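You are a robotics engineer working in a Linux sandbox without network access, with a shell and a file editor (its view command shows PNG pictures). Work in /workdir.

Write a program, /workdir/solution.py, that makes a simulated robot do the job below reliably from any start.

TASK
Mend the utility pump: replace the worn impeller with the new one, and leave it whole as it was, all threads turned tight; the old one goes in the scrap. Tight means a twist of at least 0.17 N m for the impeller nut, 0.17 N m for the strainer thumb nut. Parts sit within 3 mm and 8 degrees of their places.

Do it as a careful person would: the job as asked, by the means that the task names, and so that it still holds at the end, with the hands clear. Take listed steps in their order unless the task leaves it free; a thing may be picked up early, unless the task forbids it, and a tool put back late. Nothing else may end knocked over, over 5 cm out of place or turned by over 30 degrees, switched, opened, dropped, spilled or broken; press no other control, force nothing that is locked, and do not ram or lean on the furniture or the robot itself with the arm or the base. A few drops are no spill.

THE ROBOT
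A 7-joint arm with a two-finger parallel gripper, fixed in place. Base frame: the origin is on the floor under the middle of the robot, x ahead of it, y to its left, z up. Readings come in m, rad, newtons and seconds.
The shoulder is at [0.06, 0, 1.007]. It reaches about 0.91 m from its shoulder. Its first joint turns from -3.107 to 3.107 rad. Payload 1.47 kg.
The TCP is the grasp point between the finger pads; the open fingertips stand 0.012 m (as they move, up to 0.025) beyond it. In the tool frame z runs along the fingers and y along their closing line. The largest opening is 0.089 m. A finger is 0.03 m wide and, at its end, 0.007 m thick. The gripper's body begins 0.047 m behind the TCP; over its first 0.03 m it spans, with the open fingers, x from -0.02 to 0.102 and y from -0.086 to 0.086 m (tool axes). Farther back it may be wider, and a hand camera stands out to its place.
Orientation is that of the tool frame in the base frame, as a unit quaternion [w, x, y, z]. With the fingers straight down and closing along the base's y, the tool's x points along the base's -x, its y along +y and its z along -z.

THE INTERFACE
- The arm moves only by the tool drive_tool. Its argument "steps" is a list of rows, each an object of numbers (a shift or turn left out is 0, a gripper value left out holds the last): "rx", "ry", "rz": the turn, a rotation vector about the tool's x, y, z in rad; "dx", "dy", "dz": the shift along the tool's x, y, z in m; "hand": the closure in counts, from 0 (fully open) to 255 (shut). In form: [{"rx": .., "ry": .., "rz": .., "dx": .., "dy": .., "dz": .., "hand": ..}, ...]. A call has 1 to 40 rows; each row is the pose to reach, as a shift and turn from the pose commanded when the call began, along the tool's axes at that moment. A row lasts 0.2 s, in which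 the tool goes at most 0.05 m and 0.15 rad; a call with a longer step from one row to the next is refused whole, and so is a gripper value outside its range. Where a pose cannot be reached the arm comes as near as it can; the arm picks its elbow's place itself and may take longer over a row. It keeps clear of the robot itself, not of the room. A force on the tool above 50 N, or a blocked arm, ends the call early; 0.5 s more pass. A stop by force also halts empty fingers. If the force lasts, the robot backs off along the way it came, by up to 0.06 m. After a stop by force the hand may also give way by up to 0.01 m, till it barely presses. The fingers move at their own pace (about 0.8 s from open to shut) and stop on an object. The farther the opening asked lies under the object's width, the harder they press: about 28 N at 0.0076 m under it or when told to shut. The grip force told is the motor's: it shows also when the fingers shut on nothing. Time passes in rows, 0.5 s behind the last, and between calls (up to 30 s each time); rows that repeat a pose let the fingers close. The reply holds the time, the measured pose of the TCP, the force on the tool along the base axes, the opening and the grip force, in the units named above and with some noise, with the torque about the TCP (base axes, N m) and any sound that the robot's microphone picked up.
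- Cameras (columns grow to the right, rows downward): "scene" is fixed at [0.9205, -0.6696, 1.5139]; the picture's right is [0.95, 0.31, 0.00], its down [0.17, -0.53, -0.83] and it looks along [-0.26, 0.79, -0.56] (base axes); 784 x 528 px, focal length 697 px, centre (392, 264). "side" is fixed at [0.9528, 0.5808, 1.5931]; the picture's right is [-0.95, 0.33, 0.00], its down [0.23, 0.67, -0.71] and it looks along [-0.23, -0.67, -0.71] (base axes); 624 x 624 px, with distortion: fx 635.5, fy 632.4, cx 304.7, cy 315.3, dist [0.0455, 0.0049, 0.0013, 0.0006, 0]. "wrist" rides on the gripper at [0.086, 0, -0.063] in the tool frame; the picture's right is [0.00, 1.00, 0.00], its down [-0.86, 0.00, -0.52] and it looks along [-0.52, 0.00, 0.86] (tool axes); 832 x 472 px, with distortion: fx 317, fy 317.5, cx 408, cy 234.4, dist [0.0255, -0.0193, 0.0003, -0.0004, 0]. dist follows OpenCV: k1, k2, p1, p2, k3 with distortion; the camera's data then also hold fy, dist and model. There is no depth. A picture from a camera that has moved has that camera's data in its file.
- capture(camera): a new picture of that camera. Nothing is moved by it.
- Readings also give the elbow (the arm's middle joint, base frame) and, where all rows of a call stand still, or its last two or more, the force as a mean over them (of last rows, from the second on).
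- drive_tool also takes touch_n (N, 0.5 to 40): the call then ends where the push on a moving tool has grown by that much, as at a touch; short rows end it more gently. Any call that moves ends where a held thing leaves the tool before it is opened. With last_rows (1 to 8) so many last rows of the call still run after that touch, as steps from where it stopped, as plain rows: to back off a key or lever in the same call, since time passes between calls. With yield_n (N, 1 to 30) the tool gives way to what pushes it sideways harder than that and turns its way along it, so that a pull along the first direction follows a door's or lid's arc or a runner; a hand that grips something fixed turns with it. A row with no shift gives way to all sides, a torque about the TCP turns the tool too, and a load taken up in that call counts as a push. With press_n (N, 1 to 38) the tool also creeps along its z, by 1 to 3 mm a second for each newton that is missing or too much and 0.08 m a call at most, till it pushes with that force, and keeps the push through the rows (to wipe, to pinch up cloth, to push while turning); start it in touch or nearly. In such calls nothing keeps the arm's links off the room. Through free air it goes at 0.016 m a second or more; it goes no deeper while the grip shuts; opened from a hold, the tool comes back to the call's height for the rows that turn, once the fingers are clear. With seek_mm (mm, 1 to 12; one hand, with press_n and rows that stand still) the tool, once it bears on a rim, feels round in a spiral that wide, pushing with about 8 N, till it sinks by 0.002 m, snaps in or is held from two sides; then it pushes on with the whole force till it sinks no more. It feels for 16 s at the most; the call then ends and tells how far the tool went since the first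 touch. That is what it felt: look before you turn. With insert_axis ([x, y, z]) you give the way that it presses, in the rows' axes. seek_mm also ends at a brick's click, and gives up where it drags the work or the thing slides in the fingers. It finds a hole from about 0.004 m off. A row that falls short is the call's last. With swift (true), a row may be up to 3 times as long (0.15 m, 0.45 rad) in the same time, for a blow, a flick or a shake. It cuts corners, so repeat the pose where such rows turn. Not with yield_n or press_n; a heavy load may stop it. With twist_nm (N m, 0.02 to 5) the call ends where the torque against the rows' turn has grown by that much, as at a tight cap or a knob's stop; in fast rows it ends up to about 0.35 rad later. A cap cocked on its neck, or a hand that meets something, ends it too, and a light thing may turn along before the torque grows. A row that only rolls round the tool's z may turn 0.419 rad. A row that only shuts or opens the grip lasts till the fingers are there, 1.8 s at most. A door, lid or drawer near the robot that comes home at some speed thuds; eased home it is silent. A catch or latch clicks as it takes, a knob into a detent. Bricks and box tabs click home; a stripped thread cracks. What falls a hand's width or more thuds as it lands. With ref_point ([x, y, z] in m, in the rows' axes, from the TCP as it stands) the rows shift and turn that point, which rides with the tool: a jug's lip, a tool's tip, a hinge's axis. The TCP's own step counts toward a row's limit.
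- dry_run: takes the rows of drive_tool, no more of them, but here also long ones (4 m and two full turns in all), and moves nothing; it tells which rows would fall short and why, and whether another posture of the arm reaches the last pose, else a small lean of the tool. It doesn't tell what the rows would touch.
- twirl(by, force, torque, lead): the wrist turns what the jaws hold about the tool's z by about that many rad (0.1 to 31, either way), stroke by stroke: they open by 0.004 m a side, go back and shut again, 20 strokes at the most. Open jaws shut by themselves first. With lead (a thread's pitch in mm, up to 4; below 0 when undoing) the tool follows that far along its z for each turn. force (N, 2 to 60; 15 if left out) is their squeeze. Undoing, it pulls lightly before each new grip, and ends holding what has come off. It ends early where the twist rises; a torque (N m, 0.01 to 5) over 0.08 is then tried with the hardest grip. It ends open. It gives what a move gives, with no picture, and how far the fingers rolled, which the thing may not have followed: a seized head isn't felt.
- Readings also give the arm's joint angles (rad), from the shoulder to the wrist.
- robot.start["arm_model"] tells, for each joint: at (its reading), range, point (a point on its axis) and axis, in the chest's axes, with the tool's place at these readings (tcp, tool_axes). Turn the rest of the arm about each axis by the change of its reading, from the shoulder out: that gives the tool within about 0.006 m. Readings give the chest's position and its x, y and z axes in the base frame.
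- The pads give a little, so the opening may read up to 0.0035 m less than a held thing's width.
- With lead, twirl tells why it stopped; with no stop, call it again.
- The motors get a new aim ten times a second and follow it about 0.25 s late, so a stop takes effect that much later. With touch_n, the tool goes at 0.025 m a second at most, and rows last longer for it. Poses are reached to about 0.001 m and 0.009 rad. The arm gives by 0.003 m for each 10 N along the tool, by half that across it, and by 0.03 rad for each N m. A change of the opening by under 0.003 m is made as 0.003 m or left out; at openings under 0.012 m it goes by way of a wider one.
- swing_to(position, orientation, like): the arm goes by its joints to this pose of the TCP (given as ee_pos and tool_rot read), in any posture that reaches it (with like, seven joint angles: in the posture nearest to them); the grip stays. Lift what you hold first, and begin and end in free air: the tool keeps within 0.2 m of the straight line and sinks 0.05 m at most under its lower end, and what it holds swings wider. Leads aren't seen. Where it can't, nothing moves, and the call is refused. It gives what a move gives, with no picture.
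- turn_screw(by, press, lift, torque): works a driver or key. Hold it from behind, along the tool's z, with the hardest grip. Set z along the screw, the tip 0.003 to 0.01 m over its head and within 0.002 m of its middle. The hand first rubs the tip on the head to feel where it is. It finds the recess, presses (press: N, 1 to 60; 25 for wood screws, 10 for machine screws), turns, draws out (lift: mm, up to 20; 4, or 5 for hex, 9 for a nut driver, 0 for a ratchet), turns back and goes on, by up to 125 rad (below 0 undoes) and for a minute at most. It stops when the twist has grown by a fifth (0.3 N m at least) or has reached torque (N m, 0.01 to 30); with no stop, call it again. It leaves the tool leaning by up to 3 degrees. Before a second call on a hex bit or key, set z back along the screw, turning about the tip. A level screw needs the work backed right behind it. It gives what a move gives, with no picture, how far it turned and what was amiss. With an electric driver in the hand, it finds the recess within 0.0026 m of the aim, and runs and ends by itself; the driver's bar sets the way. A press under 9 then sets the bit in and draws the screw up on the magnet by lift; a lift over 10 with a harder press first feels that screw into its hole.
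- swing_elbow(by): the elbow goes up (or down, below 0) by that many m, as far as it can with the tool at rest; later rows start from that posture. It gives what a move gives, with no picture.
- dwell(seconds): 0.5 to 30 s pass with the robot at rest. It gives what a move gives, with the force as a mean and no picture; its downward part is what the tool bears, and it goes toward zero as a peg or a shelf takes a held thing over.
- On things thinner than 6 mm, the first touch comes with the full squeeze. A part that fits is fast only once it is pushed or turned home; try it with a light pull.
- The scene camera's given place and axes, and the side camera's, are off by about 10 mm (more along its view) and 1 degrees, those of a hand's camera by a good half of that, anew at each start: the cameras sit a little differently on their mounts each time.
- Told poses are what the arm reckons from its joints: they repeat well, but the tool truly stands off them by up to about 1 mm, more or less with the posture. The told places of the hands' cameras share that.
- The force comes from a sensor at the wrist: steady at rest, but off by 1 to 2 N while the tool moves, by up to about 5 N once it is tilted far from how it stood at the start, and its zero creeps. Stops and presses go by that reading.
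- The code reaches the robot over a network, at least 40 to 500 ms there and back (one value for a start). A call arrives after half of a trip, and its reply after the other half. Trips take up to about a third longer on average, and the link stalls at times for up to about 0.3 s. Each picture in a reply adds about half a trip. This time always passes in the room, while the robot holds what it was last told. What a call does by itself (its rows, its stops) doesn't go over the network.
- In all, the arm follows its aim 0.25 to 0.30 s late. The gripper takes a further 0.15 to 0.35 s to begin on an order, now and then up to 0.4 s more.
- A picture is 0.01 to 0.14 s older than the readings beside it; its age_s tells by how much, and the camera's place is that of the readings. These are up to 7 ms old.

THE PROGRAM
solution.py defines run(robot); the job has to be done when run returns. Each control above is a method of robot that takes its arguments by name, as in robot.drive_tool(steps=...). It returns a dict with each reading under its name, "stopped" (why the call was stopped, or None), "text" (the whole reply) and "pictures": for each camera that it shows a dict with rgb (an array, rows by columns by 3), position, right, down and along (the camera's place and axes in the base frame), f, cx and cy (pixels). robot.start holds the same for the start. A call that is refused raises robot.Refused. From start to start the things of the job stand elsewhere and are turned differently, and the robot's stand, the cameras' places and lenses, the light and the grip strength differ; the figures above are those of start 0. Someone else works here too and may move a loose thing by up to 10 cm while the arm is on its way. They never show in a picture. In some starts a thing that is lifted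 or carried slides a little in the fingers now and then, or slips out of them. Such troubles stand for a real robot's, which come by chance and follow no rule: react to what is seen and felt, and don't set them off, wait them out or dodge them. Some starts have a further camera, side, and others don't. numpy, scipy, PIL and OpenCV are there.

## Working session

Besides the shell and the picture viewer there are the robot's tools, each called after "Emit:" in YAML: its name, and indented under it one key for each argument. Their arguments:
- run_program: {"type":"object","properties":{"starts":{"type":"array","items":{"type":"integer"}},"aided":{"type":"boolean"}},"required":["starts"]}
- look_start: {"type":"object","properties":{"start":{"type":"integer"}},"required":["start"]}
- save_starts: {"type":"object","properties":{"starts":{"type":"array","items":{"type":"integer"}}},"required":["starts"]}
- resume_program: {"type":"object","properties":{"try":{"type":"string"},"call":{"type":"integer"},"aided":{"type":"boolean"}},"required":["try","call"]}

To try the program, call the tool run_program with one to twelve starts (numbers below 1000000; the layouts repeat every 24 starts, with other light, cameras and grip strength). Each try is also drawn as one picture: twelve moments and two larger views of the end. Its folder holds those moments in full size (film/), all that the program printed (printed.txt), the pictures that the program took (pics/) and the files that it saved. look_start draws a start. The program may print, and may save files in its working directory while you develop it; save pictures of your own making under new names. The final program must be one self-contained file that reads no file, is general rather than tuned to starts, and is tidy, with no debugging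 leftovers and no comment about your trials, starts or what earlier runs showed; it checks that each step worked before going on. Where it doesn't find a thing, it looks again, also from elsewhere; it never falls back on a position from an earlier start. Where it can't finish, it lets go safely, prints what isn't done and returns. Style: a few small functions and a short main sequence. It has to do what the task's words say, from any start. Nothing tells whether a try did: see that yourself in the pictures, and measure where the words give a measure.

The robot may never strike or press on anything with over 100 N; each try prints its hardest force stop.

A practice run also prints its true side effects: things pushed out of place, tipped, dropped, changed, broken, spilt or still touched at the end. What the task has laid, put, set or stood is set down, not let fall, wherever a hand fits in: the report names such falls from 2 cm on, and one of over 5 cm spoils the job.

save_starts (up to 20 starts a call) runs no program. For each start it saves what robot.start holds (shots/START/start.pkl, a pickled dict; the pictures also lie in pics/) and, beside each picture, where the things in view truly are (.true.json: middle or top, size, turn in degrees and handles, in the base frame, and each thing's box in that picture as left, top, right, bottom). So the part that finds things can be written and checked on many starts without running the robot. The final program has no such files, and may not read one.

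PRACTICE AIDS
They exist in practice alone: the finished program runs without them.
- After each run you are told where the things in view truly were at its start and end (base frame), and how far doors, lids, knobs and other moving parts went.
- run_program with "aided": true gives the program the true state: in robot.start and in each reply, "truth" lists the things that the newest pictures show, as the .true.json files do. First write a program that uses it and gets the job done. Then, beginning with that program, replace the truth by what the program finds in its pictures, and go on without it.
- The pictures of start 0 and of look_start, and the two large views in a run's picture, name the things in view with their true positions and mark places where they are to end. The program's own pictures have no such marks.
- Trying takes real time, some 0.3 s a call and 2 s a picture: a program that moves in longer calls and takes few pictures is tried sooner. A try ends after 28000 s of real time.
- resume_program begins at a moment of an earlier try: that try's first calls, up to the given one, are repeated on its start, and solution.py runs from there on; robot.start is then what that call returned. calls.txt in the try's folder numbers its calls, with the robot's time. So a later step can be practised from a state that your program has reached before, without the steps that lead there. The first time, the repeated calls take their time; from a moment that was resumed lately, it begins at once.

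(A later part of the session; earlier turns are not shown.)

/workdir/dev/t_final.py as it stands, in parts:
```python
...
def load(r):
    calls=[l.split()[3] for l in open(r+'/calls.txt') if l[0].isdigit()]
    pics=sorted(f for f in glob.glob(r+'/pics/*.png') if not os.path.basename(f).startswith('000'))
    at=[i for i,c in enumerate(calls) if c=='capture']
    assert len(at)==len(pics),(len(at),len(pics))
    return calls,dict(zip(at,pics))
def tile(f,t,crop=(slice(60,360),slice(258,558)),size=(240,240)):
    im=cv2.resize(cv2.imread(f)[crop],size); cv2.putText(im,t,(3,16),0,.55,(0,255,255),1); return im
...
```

View /tmp/a.png

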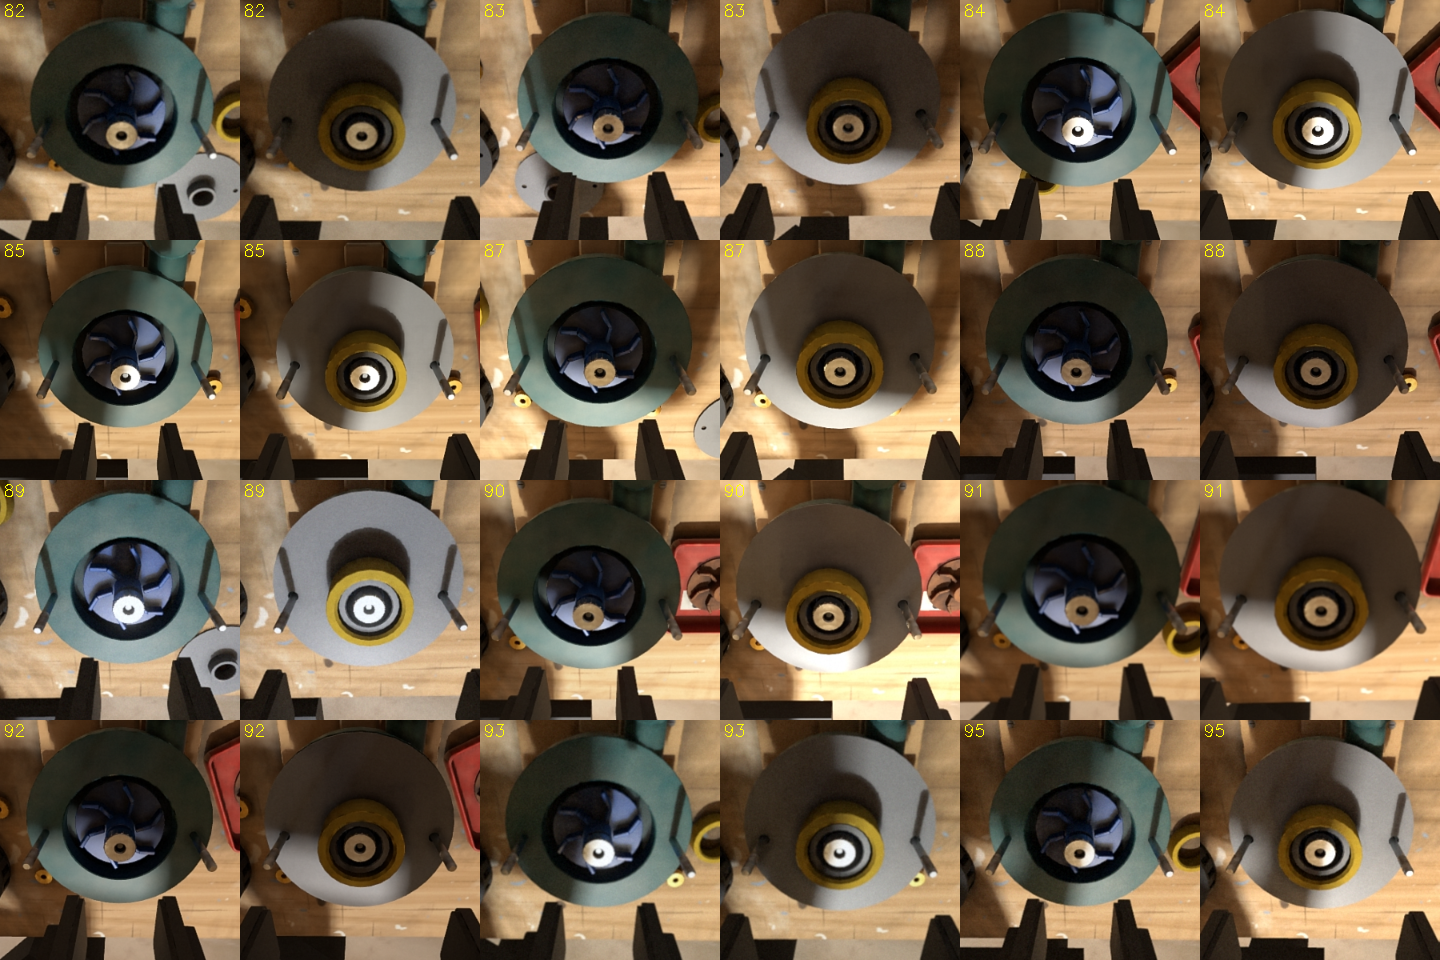

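View /tmp/b.png

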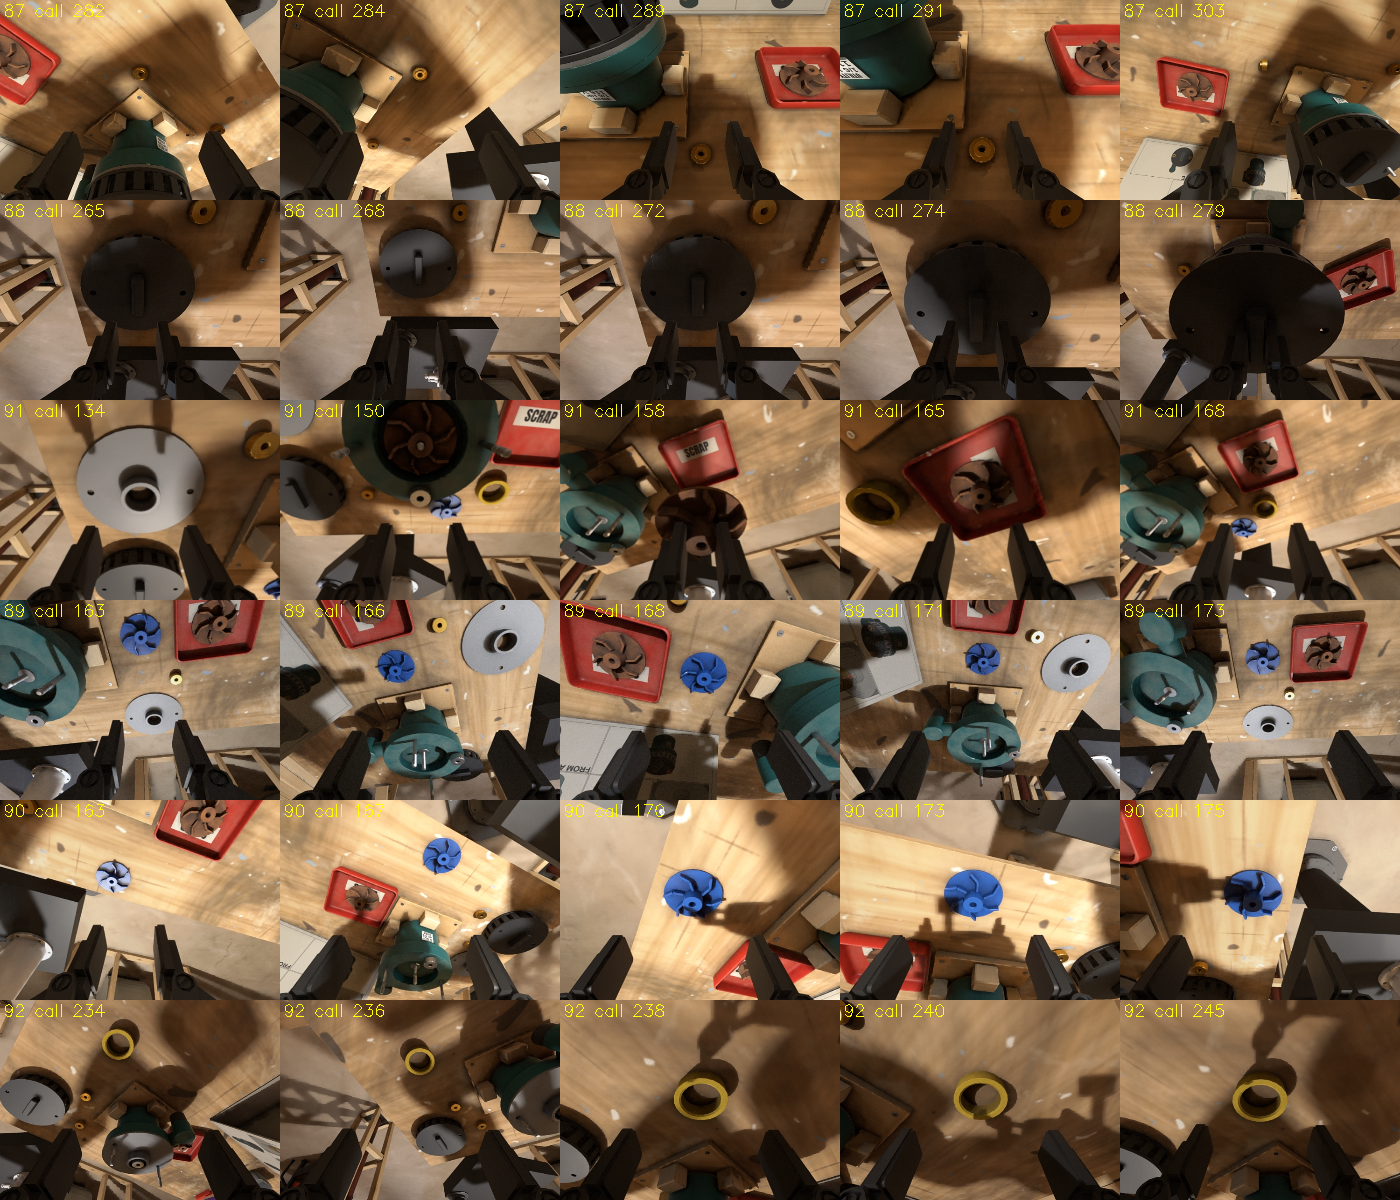

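```bash
cd /workdir; for x in "88 245 266" "91 100 126" "87 262 282" "89 152 164"; do set -- $x; echo -n "$1: "; awk -v a=$2 -v b=$3 '$1>=a && $1<=b {printf "%s:%s(%.1f) ", $1, substr($4,1,3), $2-p} {p=$2}' runs/044_start$1/calls.txt; echo; done; cd dev; python - <<'E'
from t_final import *
rows=[]
for st,lo in ((87,260),(88,243),(91,100),(89,150),(90,150),(92,218)):
    calls,P=load('/workdir/runs/044_start%d'%st)
    ks=[i for i in P if i>=lo][:5]
    rows.append(np.hstack([tile(P[i],'%d call %d'%(st,i+1),(slice(0,472),slice(108,708)),(280,200)) for i in ks]))
cv2.imwrite('/tmp/b.png',np.vstack(rows))
E
```

```text
88: 245:dri(2.8) 246:cap(0.0) 247:dri(2.1) 248:dri(1.4) 249:dri(2.7) 250:dri(2.1) 251:cap(0.1) 252:dri(1.0) 253:dri(3.1) 254:dri(17.2) 255:dri(1.0) 256:dri(5.3) 257:dri(1.0) 258:dry(0.6) 259:dri(1.2) 260:dri(2.1) 261:dri(1.4) 262:dri(2.9) 263:dri(1.2) 264:dri(1.5) 265:cap(0.0) 266:dri(2.4) 
91: 100:dri(3.4) 101:dri(1.3) 102:dri(1.6) 103:cap(0.1) 104:dry(0.6) 105:dri(1.3) 106:dri(2.3) 107:dri(1.8) 108:dri(3.8) 109:dri(1.5) 110:dry(0.7) 111:dri(1.5) 112:dri(2.1) 113:dri(1.7) 114:dri(1.1) 115:dri(1.6) 116:dri(2.5) 117:dri(0.9) 118:cap(0.2) 119:dry(0.8) 120:dri(1.5) 121:dri(0.9) 122:cap(0.2) 123:dri(3.0) 124:cap(0.2) 125:dri(2.2) 126:dri(1.6) 
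87: 262:dri(0.8) 263:cap(0.1) 264:dri(2.7) 265:cap(0.1) 266:dri(2.0) 267:dri(1.5) 268:dri(3.0) 269:dri(1.4) 270:dri(1.4) 271:dri(1.1) 272:dri(0.9) 273:cap(0.1) 274:dri(1.8) 275:dri(3.1) 276:cap(0.1) 277:dri(5.9) 278:dri(3.1) 279:cap(0.1) 280:dri(4.7) 281:dri(4.4) 282:cap(0.1) 
89: 152:cap(0.1) 153:dri(2.4) 154:cap(0.1) 155:dry(0.5) 156:dri(2.5) 157:dri(0.9) 158:cap(0.2) 159:dri(2.7) 160:cap(0.1) 161:dri(2.8) 162:dri(2.6) 163:cap(0.1) 164:dri(2.1) 
```

View /tmp/b.png

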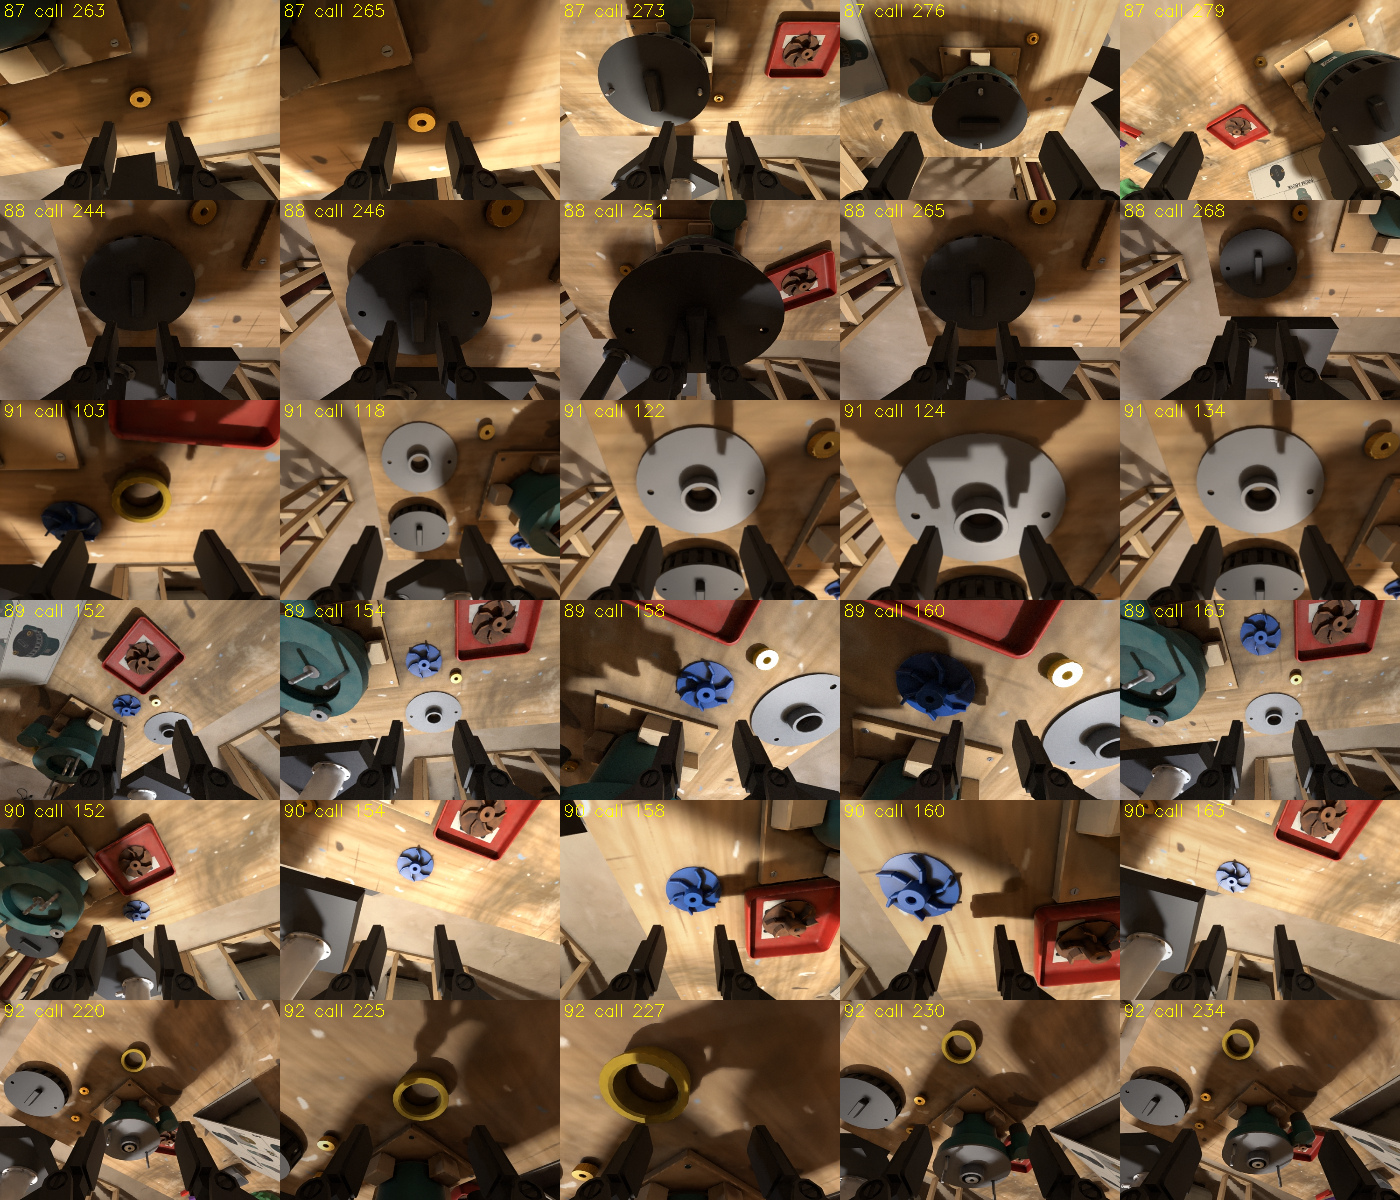

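```bash
cd /workdir; cat > solution.py <<'E'
def run(robot):
    print(robot.start["text"][:600])
E
```

```text
(no output)
```

Emit:
resume_program:
  try: "044_start91"
  call: 114

```text
start 91: the program ran to its end; ended at 579 s after 0 calls; force stops 0; side effects: none; picture: runs/045_start91/film.png
truly, at the start (base frame, m): new impeller middle [0.409, 0.162, 0.753], turned 129.0 degrees; suction plate middle [0.488, 0.318, 0.881], turned -45.0 degrees; strainer foot middle [0.488, 0.318, 0.897], turned -45.0 degrees; strainer thumb nut middle [0.448, 0.358, 0.912], turned -45.0 degrees; strainer thumb nut middle [0.528, 0.279, 0.912], turned -45.0 degrees; scrap top [0.621, 0.184, 0.744], turned -51.0 degrees
truly, at the end (base frame, m): new impeller middle [0.409, 0.162, 0.753], turned 129.0 degrees; suction plate middle [0.377, 0.522, 0.751], turned -45.0 degrees; inlet filter sleeve middle [0.505, 0.134, 0.752], turned -46.0 degrees; strainer foot middle [0.252, 0.4, 0.763], turned -46.0 degrees; impeller nut middle [0.488, 0.318, 0.887], turned -45.0 degrees; strainer thumb nut middle [0.494, 0.482, 0.747], turned -16.0 degrees; strainer thumb nut middle [0.324, 0.307, 0.747], turned -45.0 degrees; worn impeller middle [0.488, 0.318, 0.867], turned -45.0 degrees; scrap top [0.621, 0.184, 0.744], turned -51.0 degrees; scrap tray middle [0.621, 0.184, 0.752], turned -51.0 degrees
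t: 579.1
ee_pos: [0.3759, 0.5205, 0.8101]
tool_rot: [0.002, 0.925, 0.379, 0.001]
wrist_force: [0.6, -0.2, -0.4]
wrist_torque: [0.03, 0.09, 0.0]
grip_width: 0.0185
grip_force: 0.2
joint angles: [0.522, 0.756, 0.648, 1.583, -0.525, 0.983, 0.559]
elbow: [0.2452, 0.1429, 1.192]
joints allow a turn about the tool's z of: [3.316, -3.84]
chest position: [0.0, -0.0001, 1.0069]
chest axes: [[1.0, 0.0, 0.0], [0.0, 1.0, 0.0], [0.0, 0.0, 1.0]]
stopped in row 1: the held thing left the tool; the commanded pose is now the measured one
```

Emit:
resume_program:
  try: "044_start88"
  call: 256

```text
start 88: the program ran to its end; ended at 1132 s after 0 calls; force stops 0; side effects: su strainer is still touched; picture: runs/046_start88/film.png
truly, at the start (base frame, m): new impeller middle [0.182, 0.345, 0.753], turned 178.0 degrees; suction plate middle [0.17, 0.52, 0.881], turned 0.0 degrees; strainer foot middle [0.17, 0.52, 0.897], turned 0.0 degrees; strainer thumb nut middle [0.114, 0.52, 0.912], turned 0.0 degrees; strainer thumb nut middle [0.226, 0.52, 0.912], turned 0.0 degrees; scrap top [0.391, 0.472, 0.744], turned -151.0 degrees
truly, at the end (base frame, m): new impeller middle [0.17, 0.521, 0.867], turned 119.0 degrees; suction plate middle [0.17, 0.52, 0.881], turned 0.0 degrees; strainer foot middle [0.169, 0.52, 0.898], turned -1.0 degrees; strainer thumb nut middle [0.015, 0.502, 0.747], turned 0.0 degrees; strainer thumb nut middle [0.295, 0.418, 0.747], turned -75.0 degrees; worn impeller middle [0.392, 0.474, 0.757], turned 0.0 degrees; scrap top [0.391, 0.472, 0.744], turned -151.0 degrees; scrap tray middle [0.391, 0.472, 0.752], turned -151.0 degrees; pump leaflet middle [0.487, 0.753, 0.873], turned 4.0 degrees
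t: 1131.8
ee_pos: [0.1683, 0.5194, 0.9368]
tool_rot: [0.002, 0.716, 0.698, 0.012]
wrist_force: [-0.1, -0.9, 1.8]
mean force: [1.93, -0.06, 7.74]
wrist_torque: [-0.11, 0.01, 0.06]
grip_width: 0.014
grip_force: 27.6
joint angles: [0.771, 0.267, 0.658, 1.861, -0.206, 1.059, -0.035]
elbow: [0.1218, 0.1049, 1.2791]
joints allow a turn about the tool's z of: [3.142, -3.491]
the tool went since the first touch: [0.0002, 0.0001, -0.0006]
chest position: [-0.0001, 0.0001, 1.007]
chest axes: [[1.0, 0.0, 0.0], [0.0, 1.0, 0.0001], [0.0, -0.0001, 1.0]]
stopped in row 3: it sank and bears again, or is held
```

```bash
cd /workdir; cp dev/main_v6.py solution.py; cmp solution.py runs/044_start95/solution.py && echo "final program restored"
```

```text
final program restored
```

```bash
cd /workdir; for r in runs/044_*; do cmp -s solution.py $r/solution.py && echo -n "same "; done; echo; python -m py_compile solution.py && echo compiles; cat runs/044_*/printed.txt | sort | uniq -c; grep -c 'pickle\|truth\|_Spy\|open(' solution.py; tail -17 solution.py
```

```text
same same same same same same same same same same same same 
compiles
     12 The pump is mended and the worn impeller is in the scrap tray.
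0

def run(robot):
    arm, bench, steps = Arm(robot), None, None
    try:
        bench = survey(arm, calibrate(arm, spot_pump(arm)))
        *covers, worn, new = bench.parts
        steps = [(park, part) for part in covers] + [(scrap, worn)] + [(fit, part) for part in (new, *covers[::-1])]
        while steps:
            handle(arm, bench, *steps[0])
            steps.pop(0)
        if not is_seen(arm, bench, WHOLE_PUMP, bench.pump):
            raise Unfinished("the pump does not look whole")
        print("The pump is mended and the worn impeller is in the scrap tray.")
    except (Unfinished, robot.Refused) as trouble:
        left = "the whole job" if steps is None else ", ".join(f"{put.__name__} the {part.name}" for put, part in steps)
        print(f"Stopped, because {trouble}. Not done: {left or 'the last check'}.")
    withdraw(arm, bench)
```

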